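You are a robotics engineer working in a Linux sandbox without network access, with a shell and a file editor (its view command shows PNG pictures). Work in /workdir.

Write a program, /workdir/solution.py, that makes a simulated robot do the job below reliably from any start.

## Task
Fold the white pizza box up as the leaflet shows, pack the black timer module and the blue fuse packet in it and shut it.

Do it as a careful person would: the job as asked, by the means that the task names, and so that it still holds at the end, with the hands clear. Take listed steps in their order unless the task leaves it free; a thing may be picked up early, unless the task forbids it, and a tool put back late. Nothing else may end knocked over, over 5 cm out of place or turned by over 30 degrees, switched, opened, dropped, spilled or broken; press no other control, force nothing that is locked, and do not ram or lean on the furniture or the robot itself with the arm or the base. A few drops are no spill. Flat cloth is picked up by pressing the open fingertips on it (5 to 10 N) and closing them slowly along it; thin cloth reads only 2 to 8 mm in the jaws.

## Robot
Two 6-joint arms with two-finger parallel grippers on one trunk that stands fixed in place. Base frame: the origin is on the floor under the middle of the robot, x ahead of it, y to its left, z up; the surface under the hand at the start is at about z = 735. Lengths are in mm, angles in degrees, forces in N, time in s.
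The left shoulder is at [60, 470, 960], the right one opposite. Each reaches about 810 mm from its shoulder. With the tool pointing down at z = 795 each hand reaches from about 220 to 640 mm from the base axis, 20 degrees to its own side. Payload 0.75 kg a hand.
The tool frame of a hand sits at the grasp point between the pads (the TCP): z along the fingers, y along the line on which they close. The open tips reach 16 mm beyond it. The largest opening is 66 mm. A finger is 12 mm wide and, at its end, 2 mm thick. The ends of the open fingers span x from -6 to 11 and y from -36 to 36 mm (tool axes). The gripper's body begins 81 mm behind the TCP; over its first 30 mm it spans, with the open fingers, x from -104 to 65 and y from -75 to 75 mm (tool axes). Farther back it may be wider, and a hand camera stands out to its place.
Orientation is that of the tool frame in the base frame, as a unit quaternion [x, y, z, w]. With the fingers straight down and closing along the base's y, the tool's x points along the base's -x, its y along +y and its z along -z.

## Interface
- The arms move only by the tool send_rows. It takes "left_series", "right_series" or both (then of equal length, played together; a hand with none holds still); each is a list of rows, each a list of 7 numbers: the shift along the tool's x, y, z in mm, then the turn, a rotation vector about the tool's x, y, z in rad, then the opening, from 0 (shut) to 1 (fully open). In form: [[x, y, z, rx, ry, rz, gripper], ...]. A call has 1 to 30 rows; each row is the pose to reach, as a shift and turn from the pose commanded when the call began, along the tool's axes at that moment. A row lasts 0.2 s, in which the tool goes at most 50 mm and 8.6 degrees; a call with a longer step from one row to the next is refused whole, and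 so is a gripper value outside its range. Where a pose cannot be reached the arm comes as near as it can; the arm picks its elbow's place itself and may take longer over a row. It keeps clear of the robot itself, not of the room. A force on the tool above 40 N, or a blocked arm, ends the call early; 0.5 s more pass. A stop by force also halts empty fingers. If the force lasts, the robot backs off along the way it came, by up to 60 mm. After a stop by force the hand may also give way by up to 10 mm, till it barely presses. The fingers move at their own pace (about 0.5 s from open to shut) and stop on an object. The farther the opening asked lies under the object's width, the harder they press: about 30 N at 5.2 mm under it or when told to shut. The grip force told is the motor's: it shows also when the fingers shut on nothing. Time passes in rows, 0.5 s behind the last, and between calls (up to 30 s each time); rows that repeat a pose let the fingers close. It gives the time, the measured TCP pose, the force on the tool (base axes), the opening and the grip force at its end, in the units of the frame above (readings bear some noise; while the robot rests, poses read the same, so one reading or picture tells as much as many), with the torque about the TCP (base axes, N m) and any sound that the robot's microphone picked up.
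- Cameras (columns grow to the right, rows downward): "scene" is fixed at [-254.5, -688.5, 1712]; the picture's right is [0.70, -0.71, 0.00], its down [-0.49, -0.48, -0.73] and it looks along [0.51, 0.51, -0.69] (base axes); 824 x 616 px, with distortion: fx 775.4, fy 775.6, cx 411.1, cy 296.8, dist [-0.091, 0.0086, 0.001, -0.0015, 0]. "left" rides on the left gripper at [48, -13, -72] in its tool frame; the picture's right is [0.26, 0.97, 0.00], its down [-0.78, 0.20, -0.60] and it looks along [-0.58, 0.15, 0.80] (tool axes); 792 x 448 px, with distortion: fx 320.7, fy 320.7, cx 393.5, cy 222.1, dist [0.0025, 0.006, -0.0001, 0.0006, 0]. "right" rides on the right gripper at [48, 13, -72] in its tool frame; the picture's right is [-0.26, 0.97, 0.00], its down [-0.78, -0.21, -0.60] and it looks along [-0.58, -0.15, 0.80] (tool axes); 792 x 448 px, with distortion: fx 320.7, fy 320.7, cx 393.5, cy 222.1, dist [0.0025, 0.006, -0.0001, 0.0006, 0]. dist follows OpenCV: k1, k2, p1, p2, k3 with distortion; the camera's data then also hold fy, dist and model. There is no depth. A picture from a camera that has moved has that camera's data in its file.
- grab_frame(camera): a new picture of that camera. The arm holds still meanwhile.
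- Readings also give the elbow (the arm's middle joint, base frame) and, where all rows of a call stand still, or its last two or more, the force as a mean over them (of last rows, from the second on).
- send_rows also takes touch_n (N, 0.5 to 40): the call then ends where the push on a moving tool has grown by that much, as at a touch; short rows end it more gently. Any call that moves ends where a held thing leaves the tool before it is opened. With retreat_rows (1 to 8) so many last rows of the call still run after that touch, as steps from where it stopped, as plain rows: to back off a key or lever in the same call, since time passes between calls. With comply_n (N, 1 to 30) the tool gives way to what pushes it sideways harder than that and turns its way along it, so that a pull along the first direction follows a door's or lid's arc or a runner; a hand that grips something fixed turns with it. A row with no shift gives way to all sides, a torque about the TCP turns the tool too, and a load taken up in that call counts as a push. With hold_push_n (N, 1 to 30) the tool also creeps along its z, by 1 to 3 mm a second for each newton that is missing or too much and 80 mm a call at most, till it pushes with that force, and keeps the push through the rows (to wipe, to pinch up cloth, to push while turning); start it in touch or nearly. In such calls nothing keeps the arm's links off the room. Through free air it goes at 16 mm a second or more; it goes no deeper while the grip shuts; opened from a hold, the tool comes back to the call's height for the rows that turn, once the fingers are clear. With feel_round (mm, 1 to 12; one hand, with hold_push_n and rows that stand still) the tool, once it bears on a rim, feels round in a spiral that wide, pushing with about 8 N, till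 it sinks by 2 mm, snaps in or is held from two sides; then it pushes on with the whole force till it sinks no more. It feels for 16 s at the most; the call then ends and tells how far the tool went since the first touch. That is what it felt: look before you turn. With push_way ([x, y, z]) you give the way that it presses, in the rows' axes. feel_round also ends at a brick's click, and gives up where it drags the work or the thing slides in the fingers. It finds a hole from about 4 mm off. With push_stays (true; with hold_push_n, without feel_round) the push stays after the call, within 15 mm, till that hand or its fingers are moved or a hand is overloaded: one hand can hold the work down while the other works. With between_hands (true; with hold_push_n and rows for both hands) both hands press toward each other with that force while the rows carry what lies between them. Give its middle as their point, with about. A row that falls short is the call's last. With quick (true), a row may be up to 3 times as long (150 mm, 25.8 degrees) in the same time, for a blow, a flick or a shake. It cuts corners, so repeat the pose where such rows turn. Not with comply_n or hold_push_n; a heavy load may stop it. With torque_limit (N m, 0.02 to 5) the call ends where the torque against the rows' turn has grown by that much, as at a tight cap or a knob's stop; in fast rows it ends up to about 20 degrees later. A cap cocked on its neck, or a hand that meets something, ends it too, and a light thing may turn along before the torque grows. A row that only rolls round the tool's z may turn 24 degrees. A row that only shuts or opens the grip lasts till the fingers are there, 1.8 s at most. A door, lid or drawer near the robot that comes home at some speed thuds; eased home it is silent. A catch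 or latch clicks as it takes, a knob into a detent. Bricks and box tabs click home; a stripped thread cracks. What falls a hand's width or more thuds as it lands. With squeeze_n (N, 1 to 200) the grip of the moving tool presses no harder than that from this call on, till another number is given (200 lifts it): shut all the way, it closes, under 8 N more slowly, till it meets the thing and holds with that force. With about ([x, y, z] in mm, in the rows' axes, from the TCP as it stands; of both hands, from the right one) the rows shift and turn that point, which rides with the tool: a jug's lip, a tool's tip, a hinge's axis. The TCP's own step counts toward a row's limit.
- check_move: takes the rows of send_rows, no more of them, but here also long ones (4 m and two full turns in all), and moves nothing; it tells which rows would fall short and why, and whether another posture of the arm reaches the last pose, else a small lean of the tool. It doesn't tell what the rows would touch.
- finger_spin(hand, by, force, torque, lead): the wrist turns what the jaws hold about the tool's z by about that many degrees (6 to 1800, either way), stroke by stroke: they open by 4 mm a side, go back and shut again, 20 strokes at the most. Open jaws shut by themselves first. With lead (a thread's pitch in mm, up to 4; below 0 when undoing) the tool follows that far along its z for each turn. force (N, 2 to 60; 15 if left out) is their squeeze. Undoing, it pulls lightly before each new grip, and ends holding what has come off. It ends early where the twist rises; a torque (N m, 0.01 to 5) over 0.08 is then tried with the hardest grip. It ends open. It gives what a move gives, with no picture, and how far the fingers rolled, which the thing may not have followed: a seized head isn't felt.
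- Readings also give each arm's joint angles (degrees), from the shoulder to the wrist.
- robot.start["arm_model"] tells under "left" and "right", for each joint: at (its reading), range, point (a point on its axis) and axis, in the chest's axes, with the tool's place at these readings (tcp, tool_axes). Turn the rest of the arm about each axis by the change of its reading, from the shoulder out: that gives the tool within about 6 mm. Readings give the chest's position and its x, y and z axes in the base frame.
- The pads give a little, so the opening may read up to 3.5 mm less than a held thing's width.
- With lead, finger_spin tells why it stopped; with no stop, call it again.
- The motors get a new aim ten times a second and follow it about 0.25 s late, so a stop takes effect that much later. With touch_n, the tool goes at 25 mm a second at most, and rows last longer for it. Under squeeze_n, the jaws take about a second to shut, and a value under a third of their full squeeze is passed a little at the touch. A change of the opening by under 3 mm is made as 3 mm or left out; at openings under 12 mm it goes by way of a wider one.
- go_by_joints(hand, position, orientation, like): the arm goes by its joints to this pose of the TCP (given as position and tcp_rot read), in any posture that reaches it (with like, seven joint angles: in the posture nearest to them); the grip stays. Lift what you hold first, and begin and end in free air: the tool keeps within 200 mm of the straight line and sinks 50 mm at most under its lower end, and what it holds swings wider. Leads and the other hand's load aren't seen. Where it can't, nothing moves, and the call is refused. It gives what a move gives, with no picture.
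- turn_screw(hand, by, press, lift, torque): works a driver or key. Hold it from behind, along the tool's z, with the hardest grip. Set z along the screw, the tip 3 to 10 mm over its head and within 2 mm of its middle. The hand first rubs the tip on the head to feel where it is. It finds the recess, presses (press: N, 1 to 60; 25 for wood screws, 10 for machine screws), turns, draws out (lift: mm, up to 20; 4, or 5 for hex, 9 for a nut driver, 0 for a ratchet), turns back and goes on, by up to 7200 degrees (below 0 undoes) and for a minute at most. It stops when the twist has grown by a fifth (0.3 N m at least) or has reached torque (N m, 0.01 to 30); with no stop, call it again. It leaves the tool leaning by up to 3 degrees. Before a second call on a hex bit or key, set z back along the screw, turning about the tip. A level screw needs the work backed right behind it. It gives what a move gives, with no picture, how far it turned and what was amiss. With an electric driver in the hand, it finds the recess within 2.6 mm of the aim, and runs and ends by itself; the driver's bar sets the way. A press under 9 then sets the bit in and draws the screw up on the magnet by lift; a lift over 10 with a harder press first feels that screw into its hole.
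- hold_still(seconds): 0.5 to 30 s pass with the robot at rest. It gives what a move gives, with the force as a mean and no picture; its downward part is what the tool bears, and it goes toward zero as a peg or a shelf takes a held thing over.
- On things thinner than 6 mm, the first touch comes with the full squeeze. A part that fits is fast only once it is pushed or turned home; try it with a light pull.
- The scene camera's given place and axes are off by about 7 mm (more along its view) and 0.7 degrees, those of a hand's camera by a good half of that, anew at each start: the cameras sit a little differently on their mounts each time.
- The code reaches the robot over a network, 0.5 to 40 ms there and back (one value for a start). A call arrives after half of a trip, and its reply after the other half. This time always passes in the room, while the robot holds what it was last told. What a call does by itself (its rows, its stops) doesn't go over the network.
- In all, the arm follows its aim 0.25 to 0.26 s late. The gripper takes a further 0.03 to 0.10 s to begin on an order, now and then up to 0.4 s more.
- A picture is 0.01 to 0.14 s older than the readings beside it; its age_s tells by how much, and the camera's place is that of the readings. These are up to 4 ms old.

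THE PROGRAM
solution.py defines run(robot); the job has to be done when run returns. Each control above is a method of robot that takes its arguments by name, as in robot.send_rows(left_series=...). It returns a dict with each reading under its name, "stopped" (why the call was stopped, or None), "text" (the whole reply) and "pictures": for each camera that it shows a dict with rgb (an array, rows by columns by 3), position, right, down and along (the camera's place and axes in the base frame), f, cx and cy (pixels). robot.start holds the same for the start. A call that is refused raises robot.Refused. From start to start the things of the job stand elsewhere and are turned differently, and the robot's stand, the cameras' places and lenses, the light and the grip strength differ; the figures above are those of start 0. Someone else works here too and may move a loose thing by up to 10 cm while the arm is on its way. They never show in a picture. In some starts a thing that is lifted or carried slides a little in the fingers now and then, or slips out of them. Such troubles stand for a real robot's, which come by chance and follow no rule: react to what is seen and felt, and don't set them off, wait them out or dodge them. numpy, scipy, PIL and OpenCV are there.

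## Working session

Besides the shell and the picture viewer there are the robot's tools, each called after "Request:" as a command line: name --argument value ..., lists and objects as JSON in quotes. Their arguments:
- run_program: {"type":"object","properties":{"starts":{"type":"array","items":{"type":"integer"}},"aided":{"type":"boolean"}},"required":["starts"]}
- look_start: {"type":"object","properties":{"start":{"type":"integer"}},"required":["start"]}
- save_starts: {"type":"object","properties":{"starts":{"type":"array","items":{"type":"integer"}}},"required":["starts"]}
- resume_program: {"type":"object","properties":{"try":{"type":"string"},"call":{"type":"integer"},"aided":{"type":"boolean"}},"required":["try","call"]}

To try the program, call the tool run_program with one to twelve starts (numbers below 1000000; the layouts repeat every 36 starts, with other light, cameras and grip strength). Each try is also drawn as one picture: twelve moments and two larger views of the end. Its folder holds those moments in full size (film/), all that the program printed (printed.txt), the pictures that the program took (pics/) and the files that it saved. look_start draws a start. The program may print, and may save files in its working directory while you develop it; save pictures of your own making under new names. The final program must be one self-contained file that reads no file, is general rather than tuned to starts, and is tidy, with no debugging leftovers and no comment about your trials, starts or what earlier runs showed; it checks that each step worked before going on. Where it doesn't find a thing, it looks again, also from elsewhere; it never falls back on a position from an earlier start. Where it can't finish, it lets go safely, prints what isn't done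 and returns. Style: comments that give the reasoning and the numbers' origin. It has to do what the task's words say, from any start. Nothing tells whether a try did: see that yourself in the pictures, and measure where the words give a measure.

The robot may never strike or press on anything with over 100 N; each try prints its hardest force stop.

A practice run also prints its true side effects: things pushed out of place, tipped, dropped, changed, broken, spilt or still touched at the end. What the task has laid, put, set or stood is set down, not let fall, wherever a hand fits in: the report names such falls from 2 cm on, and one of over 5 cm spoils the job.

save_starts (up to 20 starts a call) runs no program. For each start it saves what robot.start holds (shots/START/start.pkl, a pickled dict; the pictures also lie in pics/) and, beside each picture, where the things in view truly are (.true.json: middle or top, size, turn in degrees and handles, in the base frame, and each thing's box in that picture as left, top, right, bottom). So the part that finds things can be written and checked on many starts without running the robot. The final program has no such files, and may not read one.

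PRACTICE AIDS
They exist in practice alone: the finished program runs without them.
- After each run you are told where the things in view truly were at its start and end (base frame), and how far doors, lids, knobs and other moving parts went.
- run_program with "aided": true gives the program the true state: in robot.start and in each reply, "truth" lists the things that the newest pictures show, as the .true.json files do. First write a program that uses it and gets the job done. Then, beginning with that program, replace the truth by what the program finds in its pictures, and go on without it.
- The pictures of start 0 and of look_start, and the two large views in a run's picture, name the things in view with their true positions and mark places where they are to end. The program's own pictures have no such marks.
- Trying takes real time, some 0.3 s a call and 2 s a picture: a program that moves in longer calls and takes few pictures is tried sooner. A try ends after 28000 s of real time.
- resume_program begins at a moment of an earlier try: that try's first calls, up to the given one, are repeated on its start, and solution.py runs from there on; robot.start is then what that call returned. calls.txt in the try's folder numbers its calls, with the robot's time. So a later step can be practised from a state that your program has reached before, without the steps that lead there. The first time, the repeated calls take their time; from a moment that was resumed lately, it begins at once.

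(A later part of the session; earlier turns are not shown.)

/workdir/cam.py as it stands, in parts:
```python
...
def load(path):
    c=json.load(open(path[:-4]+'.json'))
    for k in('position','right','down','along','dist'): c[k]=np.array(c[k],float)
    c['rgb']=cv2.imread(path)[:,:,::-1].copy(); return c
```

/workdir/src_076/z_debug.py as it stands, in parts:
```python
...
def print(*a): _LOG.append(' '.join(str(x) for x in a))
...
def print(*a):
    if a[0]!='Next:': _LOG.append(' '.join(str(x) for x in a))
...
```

View /workdir/tmp/o.png

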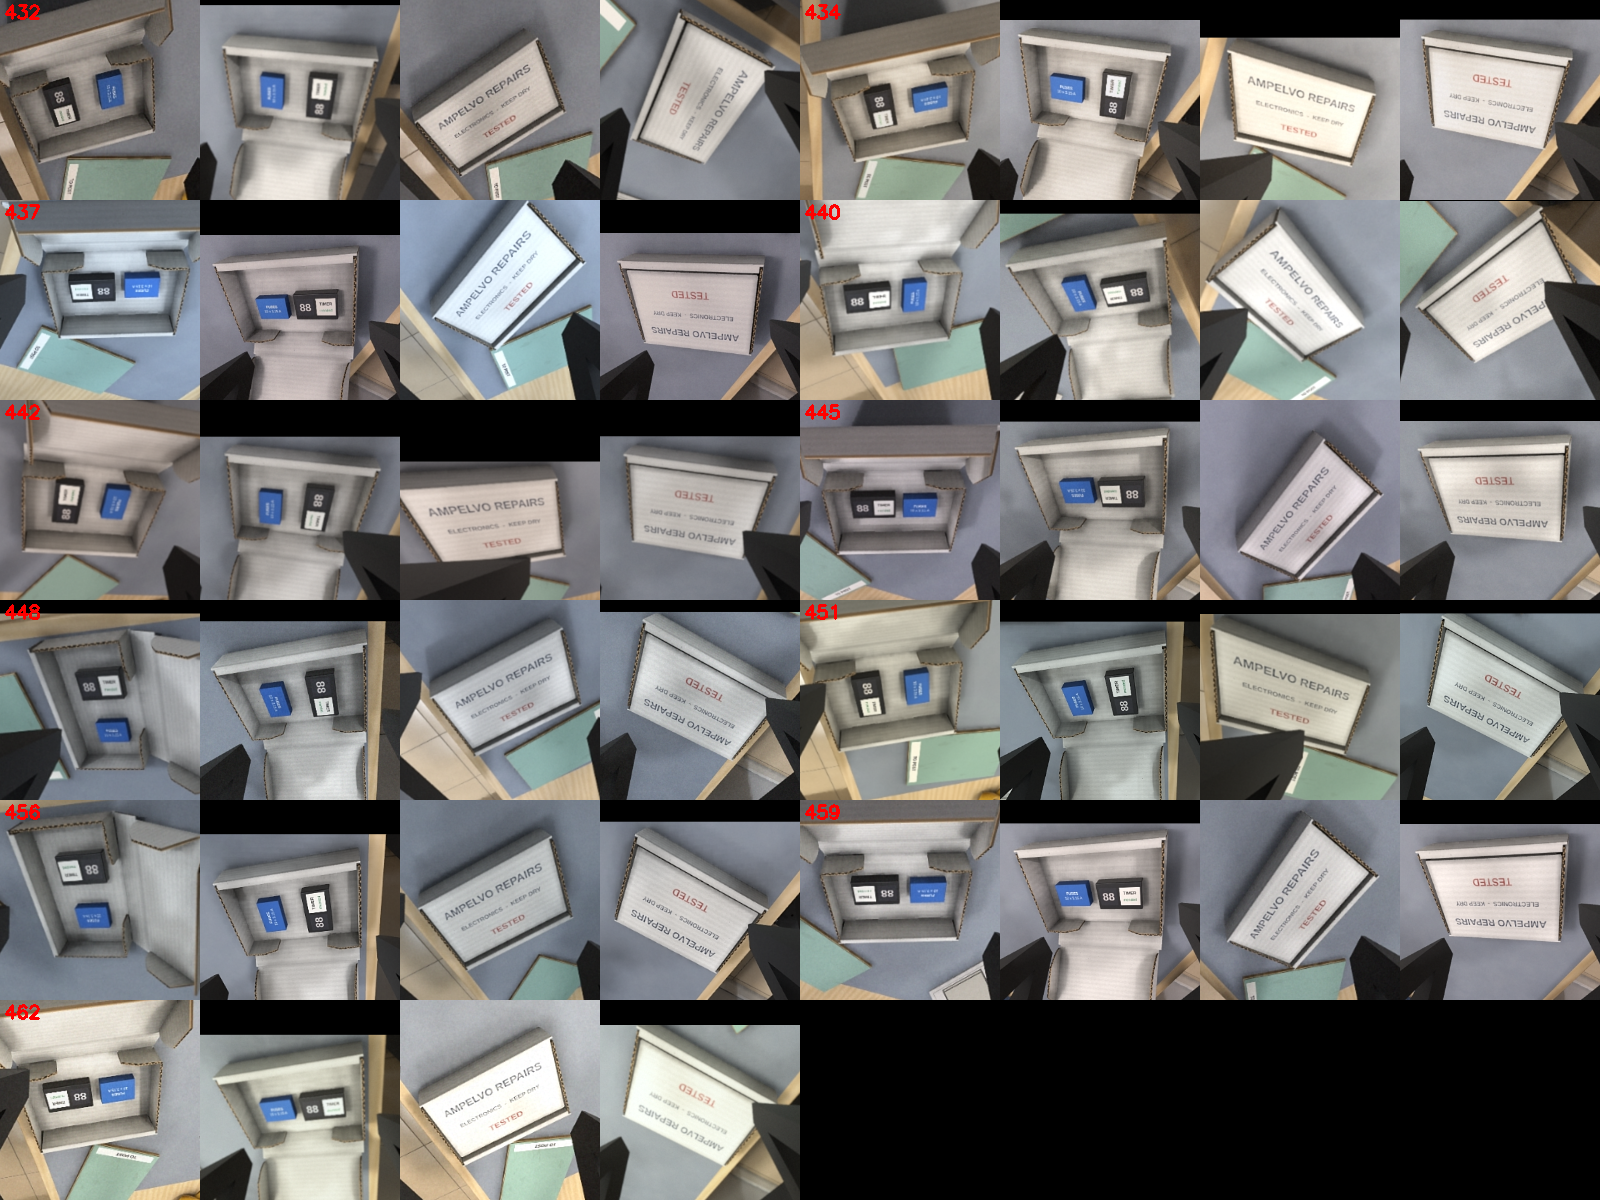

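```bash
cd /workdir; tail -n 25 runs/077_start465/printed.txt; ls runs/077_start465/pics | grep png | sort -n | tail -n 30 | tr '\n' ' '; echo; sed -n '505,548p' runs/077_start465/calls.txt | cut -c1-220; grep -n "^class Shut" -A110 solution.py
```

```text
Next: ear front ear-
Next: ear back ear-
Next: ear back ear+
Next: tip front
Next: roll front
Next: tip flap
Next: fold flap
Next: tip wing-
Next: tip wing+
Next: fold wing+
Next: fold wing-
Next: raise back
Next: pack timer module
Next: pack fuse packet
Next: shut lid
That went wrong: the box was not seen
That went wrong: the box was not seen
That went wrong: the box was not seen
That went wrong: the box was not seen
That went wrong: the box was not seen
That went wrong: the box was not seen
That went wrong: the box was not seen
That went wrong: the box was not seen
That went wrong: the box was not seen
Stopped, since the box was not found again. Not done: shut lid.
486_right.png 488_left.png 489_right.png 493_right.png 495_right.png 497_right.png 501_right.png 509_right.png 511_left.png 512_right.png 516_right.png 518_left.png 545_left.png 546_right.png 549_left.png 550_right.png 552_left.png 553_right.png 556_left.png 557_right.png 559_left.png 560_right.png 563_left.png 564_right.png 566_left.png 567_right.png 569_left.png 570_right.png 573_left.png 574_right.png 
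505 1333.4 s grab_frame
506 1368.9 s send_rows
507 1368.9 s grab_frame
508 1369.0 s grab_frame
509 1402.9 s send_rows
510 1402.9 s grab_frame
511 1402.9 s grab_frame
512 1435.4 s send_rows
513 1435.4 s grab_frame
514 1435.5 s grab_frame
515 1468.0 s send_rows
516 1468.0 s grab_frame
517 1468.0 s grab_frame
1942:class Shut(Step):
1943-    """Lead the lid over, tuck the flap in behind the front wall and press the lid home.
1944-
1945-    The stage `a` is the sum of the back wall's and the lid's angles. From 150 on the hand forks
1946-    the box's back corner: one finger lies on the lid, the other backs the back wall.
1947-    """
1948-    name, result = 'lid', SHUT
1949-    push = 6.    # from about 10 N on, the fingertip digs into the front wall's thin top and sticks
1950-
1951-    def done(self, box):
1952-        return box.shut and self.start(box) >= 174
1953-
1954-    def start(self, box):
1955-        return box.total('back', 'lid')
1956-
1957-    def bent(self, box, a):
1958-        lid = max(min(box.angle['lid'], 50), a - 90)
1959-        return box.but({'back': a - lid, 'lid': lid})
1960-
1961-    def pose(self, box, a, sign, skew):
1962-        V, bent = box.V, self.bent(box, a)
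1963-        point, R = bent.on('lid', 0, 104.7 + np.interp(a, [80, 140, 146], [100, 104, 43.5]), -1)
1964-        if a < 81:    # so far the lid overhangs, and the finger's side bears on its end
1965-            point = bent.on('lid', 0, 217.7, -1)[0] - np.interp(a, [45, 81], [16, 13]) * (V * sind(9) + Z * cosd(9))
1966-        # Friction may keep the hand 10 mm short, so the second finger comes down well behind the corner and then closes in.
1967-        width, tilt = np.interp(a, [149, 150], [OPEN, 54]), np.interp(a, [100, 135, 146, 149, 165, 181], [30, 22, 22, 40, 33, 31])
1968-        force = min(np.interp(a, [90, 140, 149], [2, 2.8, 4.5]), (a - self.start(box)) / 20)
1969-        load = unit(R[:, 2] - Z * np.interp(a, [100, 140], [0, 1])) * force
1970-        return Pose(point, leaning(-V, tilt, sign * V) @ Ry(skew), finger(-sign, width + 2), width, load)
1971-
1972-    def tucker(self, box, v, h, sign, skew):
1973-        """On the front wall the fingertips' end is kept level: a corner would dig into a crease and stick there."""
1974-        R = leaning(box.V, 45, sign * box.V) @ Ry(skew)
1975-        return Pose(box.at(0, v, h), frame(R[:, 2], sign * Z) if h == WALL else R)
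1976-
1977-    def team(self, box):
1978-        box = box.but(place=(0, 0, 0))
1979-        lead = Strokes(SKEWS, lambda *way: [self.pose(box, a, *way) for a in (self.start(box), 135, 146, 150, 156, 166)], NOTHING)
1980-        spots = (-57, WALL), (-57, WALL), (-57, WALL), (-92, 100), (-47, 68), (-51, 50)
1981-        return Team(lead, Strokes(SKEWS, lambda *way: [self.tucker(box, *spot, *way) for spot in spots], NOTHING))
1982-
1983-    def hold_pose(self):
1984-        return self.tucker(self.box, -57, WALL, *self.helps[0])
1985-
1986-    def on_flap(self, a, fold):
1987-        """The tucking fingertip 24 mm down the flap, whose crease takes 0.09 N for each degree beyond its rest."""
1988-        point, R = self.bent(self.box, a).but({'flap': fold}).on('flap', 0, 241.7, -1)
1989-        return self.tucker(self.box, *self.box.local(point)[1:], *self.helps[0]).but(load=R[:, 2] * .09 * max(fold - 52, 0))
1990-
1991-    def steer(self, goals, within, rounds):
1992-        """Bring soft arms to their goals against the card, adding 0.35 N for each mm that they are short."""
1993-        for _ in range(rounds):
1994-            self.bot.play([Path(arm).to(goal.but(load=goal.load + self.extra[arm]), 2) for arm, goal in goals.items()])
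1995-            short = {arm: goal.point - arm.point(goal.at) for arm, goal in goals.items()}
1996-            for arm in goals:
1997-                short[arm] -= self.box.U * (self.box.U @ short[arm])
1998-                self.extra[arm] = np.clip(self.extra[arm] + .35 * short[arm], -5, 5)
1999-            if max(map(norm, short.values())) < within:
2000-                break
2001-        return max(map(norm, short.values()))
2002-
2003-    def tuck(self):
2004-        """The flap's edge passes the front wall from 98 degrees on, while the lid is 19 degrees open or more.
2005-        The fingertip sticks to the card, so its track sets both the flap's and the lid's angle. It aims 9 degrees
2006-        beyond, since the back wall gives way, and the leading hand lags so as not to bring the lid down early."""
2007-        arm, helper, V = self.arm, self.helper, self.box.V
2008-        self.extra = {arm: np.zeros(3), helper: np.zeros(3)}
2009-        Path(helper).relax().by(Z * 7, 2).wait(1).by(Z * 40 - V * 38).to(self.on_flap(150, 15).slack(Z * 6 - V * 10)).play()
2010-        self.steer({arm: self.at(150), helper: self.on_flap(150, 15)}, 1.5, 4)
2011-        for a, fold, lag in (*np.linspace((150, 40, 0), (155, 107, 3), 6), (159, 106, 2.5), (163, 104.5, 1), (166, 102, 0)):
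2012-            tip, lid = self.on_flap(a, fold), self.at(a - lag)
2013-            lid = lid.but(load=lid.load - V * (V @ tip.load))
2014-            # A fingertip that has to push much harder than reckoned is too near the crease or on the flap's edge.
2015-            if self.steer({arm: lid, helper: tip}, 2.5, 4 if fold > 100 else 2) > 6 or self.extra[helper] @ V > 4.9:
2016-                raise Trouble('the flap did not go in')
2017-        Path(helper).relax().by(Z * 5 - V * 25).play(Path(arm).to(self.at(168), 2))
2018-
2019-    def run(self):
2020-        arm, V = self.arm, self.box.V
2021-        start = self.start(self.box)
2022-        # A lid that has sprung back half way is seen only to about 10 degrees.
2023-        self.engage(self.at(start).slack(V * (45 if 70 < start < 160 else 22) + Z * 20))
2024-        start = self.start(self.box)
2025-        Path(arm).to(self.at(start), 4).play()
2026-        if not self.box.shut:
2027-            Path(arm).through(map(self.at, (*steps(start, 140, 4), *steps(140, 149, .7), *steps(149, 150, .35)))).play()
2028-            self.tuck()
2029-        path = Path(arm).through(self.at(a).but(load=-7 * Z) for a in (170, 174, 178, 181))
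2030-        path.to(path.end.but(load=-16 * Z), 4).play()
2031-        self.bot.hold(10)
2032-        self.leave(Path(arm).relax().by(Z * 8 + V * 4, 3).by(Z * 45 + V * 12, 5))
2033-
2034-
2035-class Move:
2036-    """One straight stroke that shifts and turns the box by `move`, and how well the arms could do it."""
2037-
2038-    def __init__(self, room, box, move):
2039-        self.move = move
2040-        boxes = [self.along(box, t) for t in np.linspace(0, 1, 7)]
2041-        lying = lying_room(room, box, box.place + np.outer([0, *self.parts()], move))
2042-        score, self.hand, way, helps = self.team(boxes).choose(room, (0, 0, 0))
2043-        self.score, self.ways = min(score, lying.min() - min(lying[0] - 8, 7)), (way, *helps)
2044-
2045-    def along(self, box, t):
2046-        return box.but(place=box.place + self.move * t)
2047-
2048-    def parts(self):
2049-        """Fractions of the stroke, one for each row, 8 mm apart."""
2050-        return steps(0, 1, 8 / (norm(self.move * SLIDE_MM) + 16))
2051-
2052-
```

```bash
cd /workdir; cat tmp/t81.py; ls runs/077_start465 runs/077_start465/film
```

```text
import sys,json,cv2,numpy as np,os
# t81.py RUN_startN x,y  n1 n2 ... : crops around the box of the look pairs (n = second picture's number)
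def crop(p,c,S=330,span=400):
    j=json.load(open(p[:-3]+'json'));im=cv2.imread(p);d=np.array(c)-j['position'];z=d@j['along']
    x,y=j['f']*(d@j['right'])/z+j['cx'],j['f']*(d@j['down'])/z+j['cy'];k=S/(j['f']*span/z)
    r=cv2.warpAffine(im,np.array([[k,0,S/2-k*x],[0,k,S/2-k*y]]),(S,S));cv2.putText(r,os.path.basename(p),(4,18),0,.5,(0,0,255),1);return r
d='runs/'+sys.argv[1]+'/pics/';c=[*eval(sys.argv[2]),760]
T=[]
for n in sys.argv[3:]:
    for m in (int(n)-1,int(n)):
        for cam in('left','right','scene'):
            p=f'{d}{m:03d}_{cam}.png'
            if os.path.exists(p): T.append(crop(p,c))
while len(T)%4: T.append(T[0]*0)
cv2.imwrite('tmp/o.png',np.vstack([np.hstack(T[i:i+4]) for i in range(0,len(T),4)]))
runs/077_start465:
calls.txt
film
film.png
pics
printed.txt
solution.py

runs/077_start465/film:
00_0s.png
01_45s.png
02_83s.png
03_153s.png
04_223s.png
05_330s.png
06_462s.png
07_643s.png
08_844s.png
09_1086s.png
10_1300s.png
11_1468s.png
```

```bash
cd /workdir; sed -n '470,506p' runs/077_start465/calls.txt | tr '\n' ';'; python3 - <<'E'
import cv2,numpy as np,json
d='runs/077_start465/pics/'
T=[]
for n in('511_left','512_right','516_right','518_left','545_left','546_right'):
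    im=cv2.imread(d+n+'.png');j=json.load(open(d+n+'.json'));print(n,np.round(j['position']))
    cv2.putText(im,n,(4,24),0,.8,(0,0,255),2);T.append(im)
cv2.imwrite('tmp/o.png',np.vstack([np.hstack(T[i:i+2]) for i in(0,2,4)]))
E
```

```text
470 1160.5 s send_rows;471 1161.5 s send_rows;472 1162.4 s send_rows;473 1163.3 s send_rows;474 1164.2 s send_rows;475 1165.1 s send_rows;476 1166.0 s send_rows;477 1167.0 s send_rows;478 1167.9 s send_rows;479 1168.9 s send_rows;480 1169.9 s send_rows;481 1170.8 s send_rows;482 1171.8 s send_rows;483 1172.8 s send_rows;484 1173.7 s send_rows;485 1174.6 s send_rows;486 1175.9 s send_rows;487 1178.0 s send_rows;488 1188.5 s hold_still;489 1191.7 s send_rows;490 1198.3 s send_rows;491 1200.4 s send_rows;492 1200.4 s grab_frame;493 1200.4 s grab_frame;494 1234.5 s send_rows;495 1234.5 s grab_frame;496 1234.6 s grab_frame;497 1267.1 s send_rows;498 1267.1 s grab_frame;499 1267.1 s grab_frame;500 1299.6 s send_rows;501 1299.6 s grab_frame;502 1299.7 s grab_frame;503 1333.4 s send_rows;504 1333.4 s grab_frame;505 1333.4 s grab_frame;506 1368.9 s send_rows;511_left [ 350.  197. 1080.]
512_right [ 346. -187. 1083.]
516_right [ 331. -146.  873.]
518_left [337. 196. 928.]
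545_left [ 390.  209. 1123.]
546_right [ 348. -188. 1086.]
```

View /workdir/tmp/o.png

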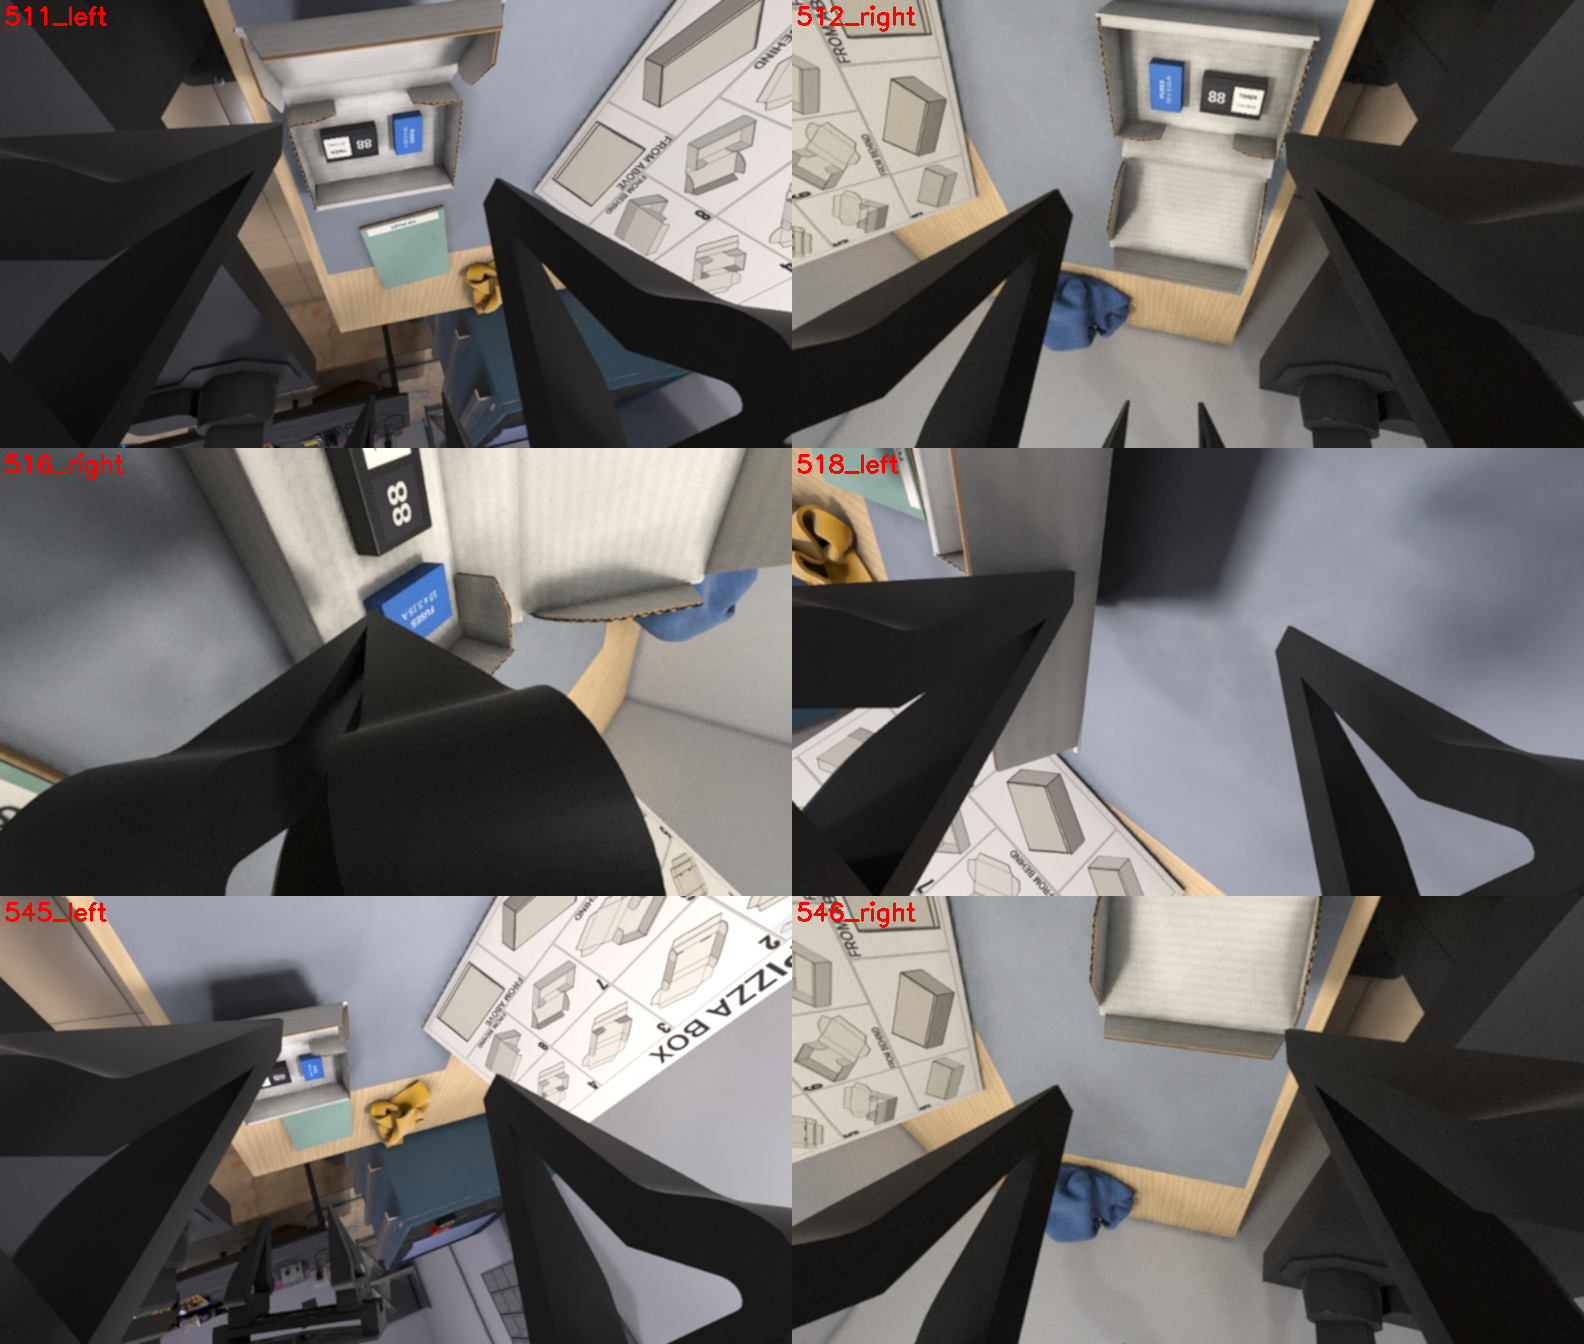

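```bash
cd /workdir; cmp solution.py runs/077_start465/solution.py && echo "same as tested"; grep -nE "open\(|imread|imwrite|pickle|truth|DEBUG|debug|np\.load|start [0-9]|trial|earlier run" solution.py; grep -nE "^(import|from) " solution.py; python3 -m py_compile solution.py && echo compiles
```

```text
same as tested
9:import re
10:from contextlib import suppress
11:from itertools import product
13:import cv2
14:import numpy as np
15:from scipy.ndimage import distance_transform_edt, map_coordinates, maximum_filter1d
16:from scipy.optimize import least_squares
17:from scipy.sparse import coo_matrix
18:from scipy.sparse.csgraph import dijkstra
19:from scipy.spatial.distance import cdist
20:from scipy.spatial.transform import Rotation
compiles
```

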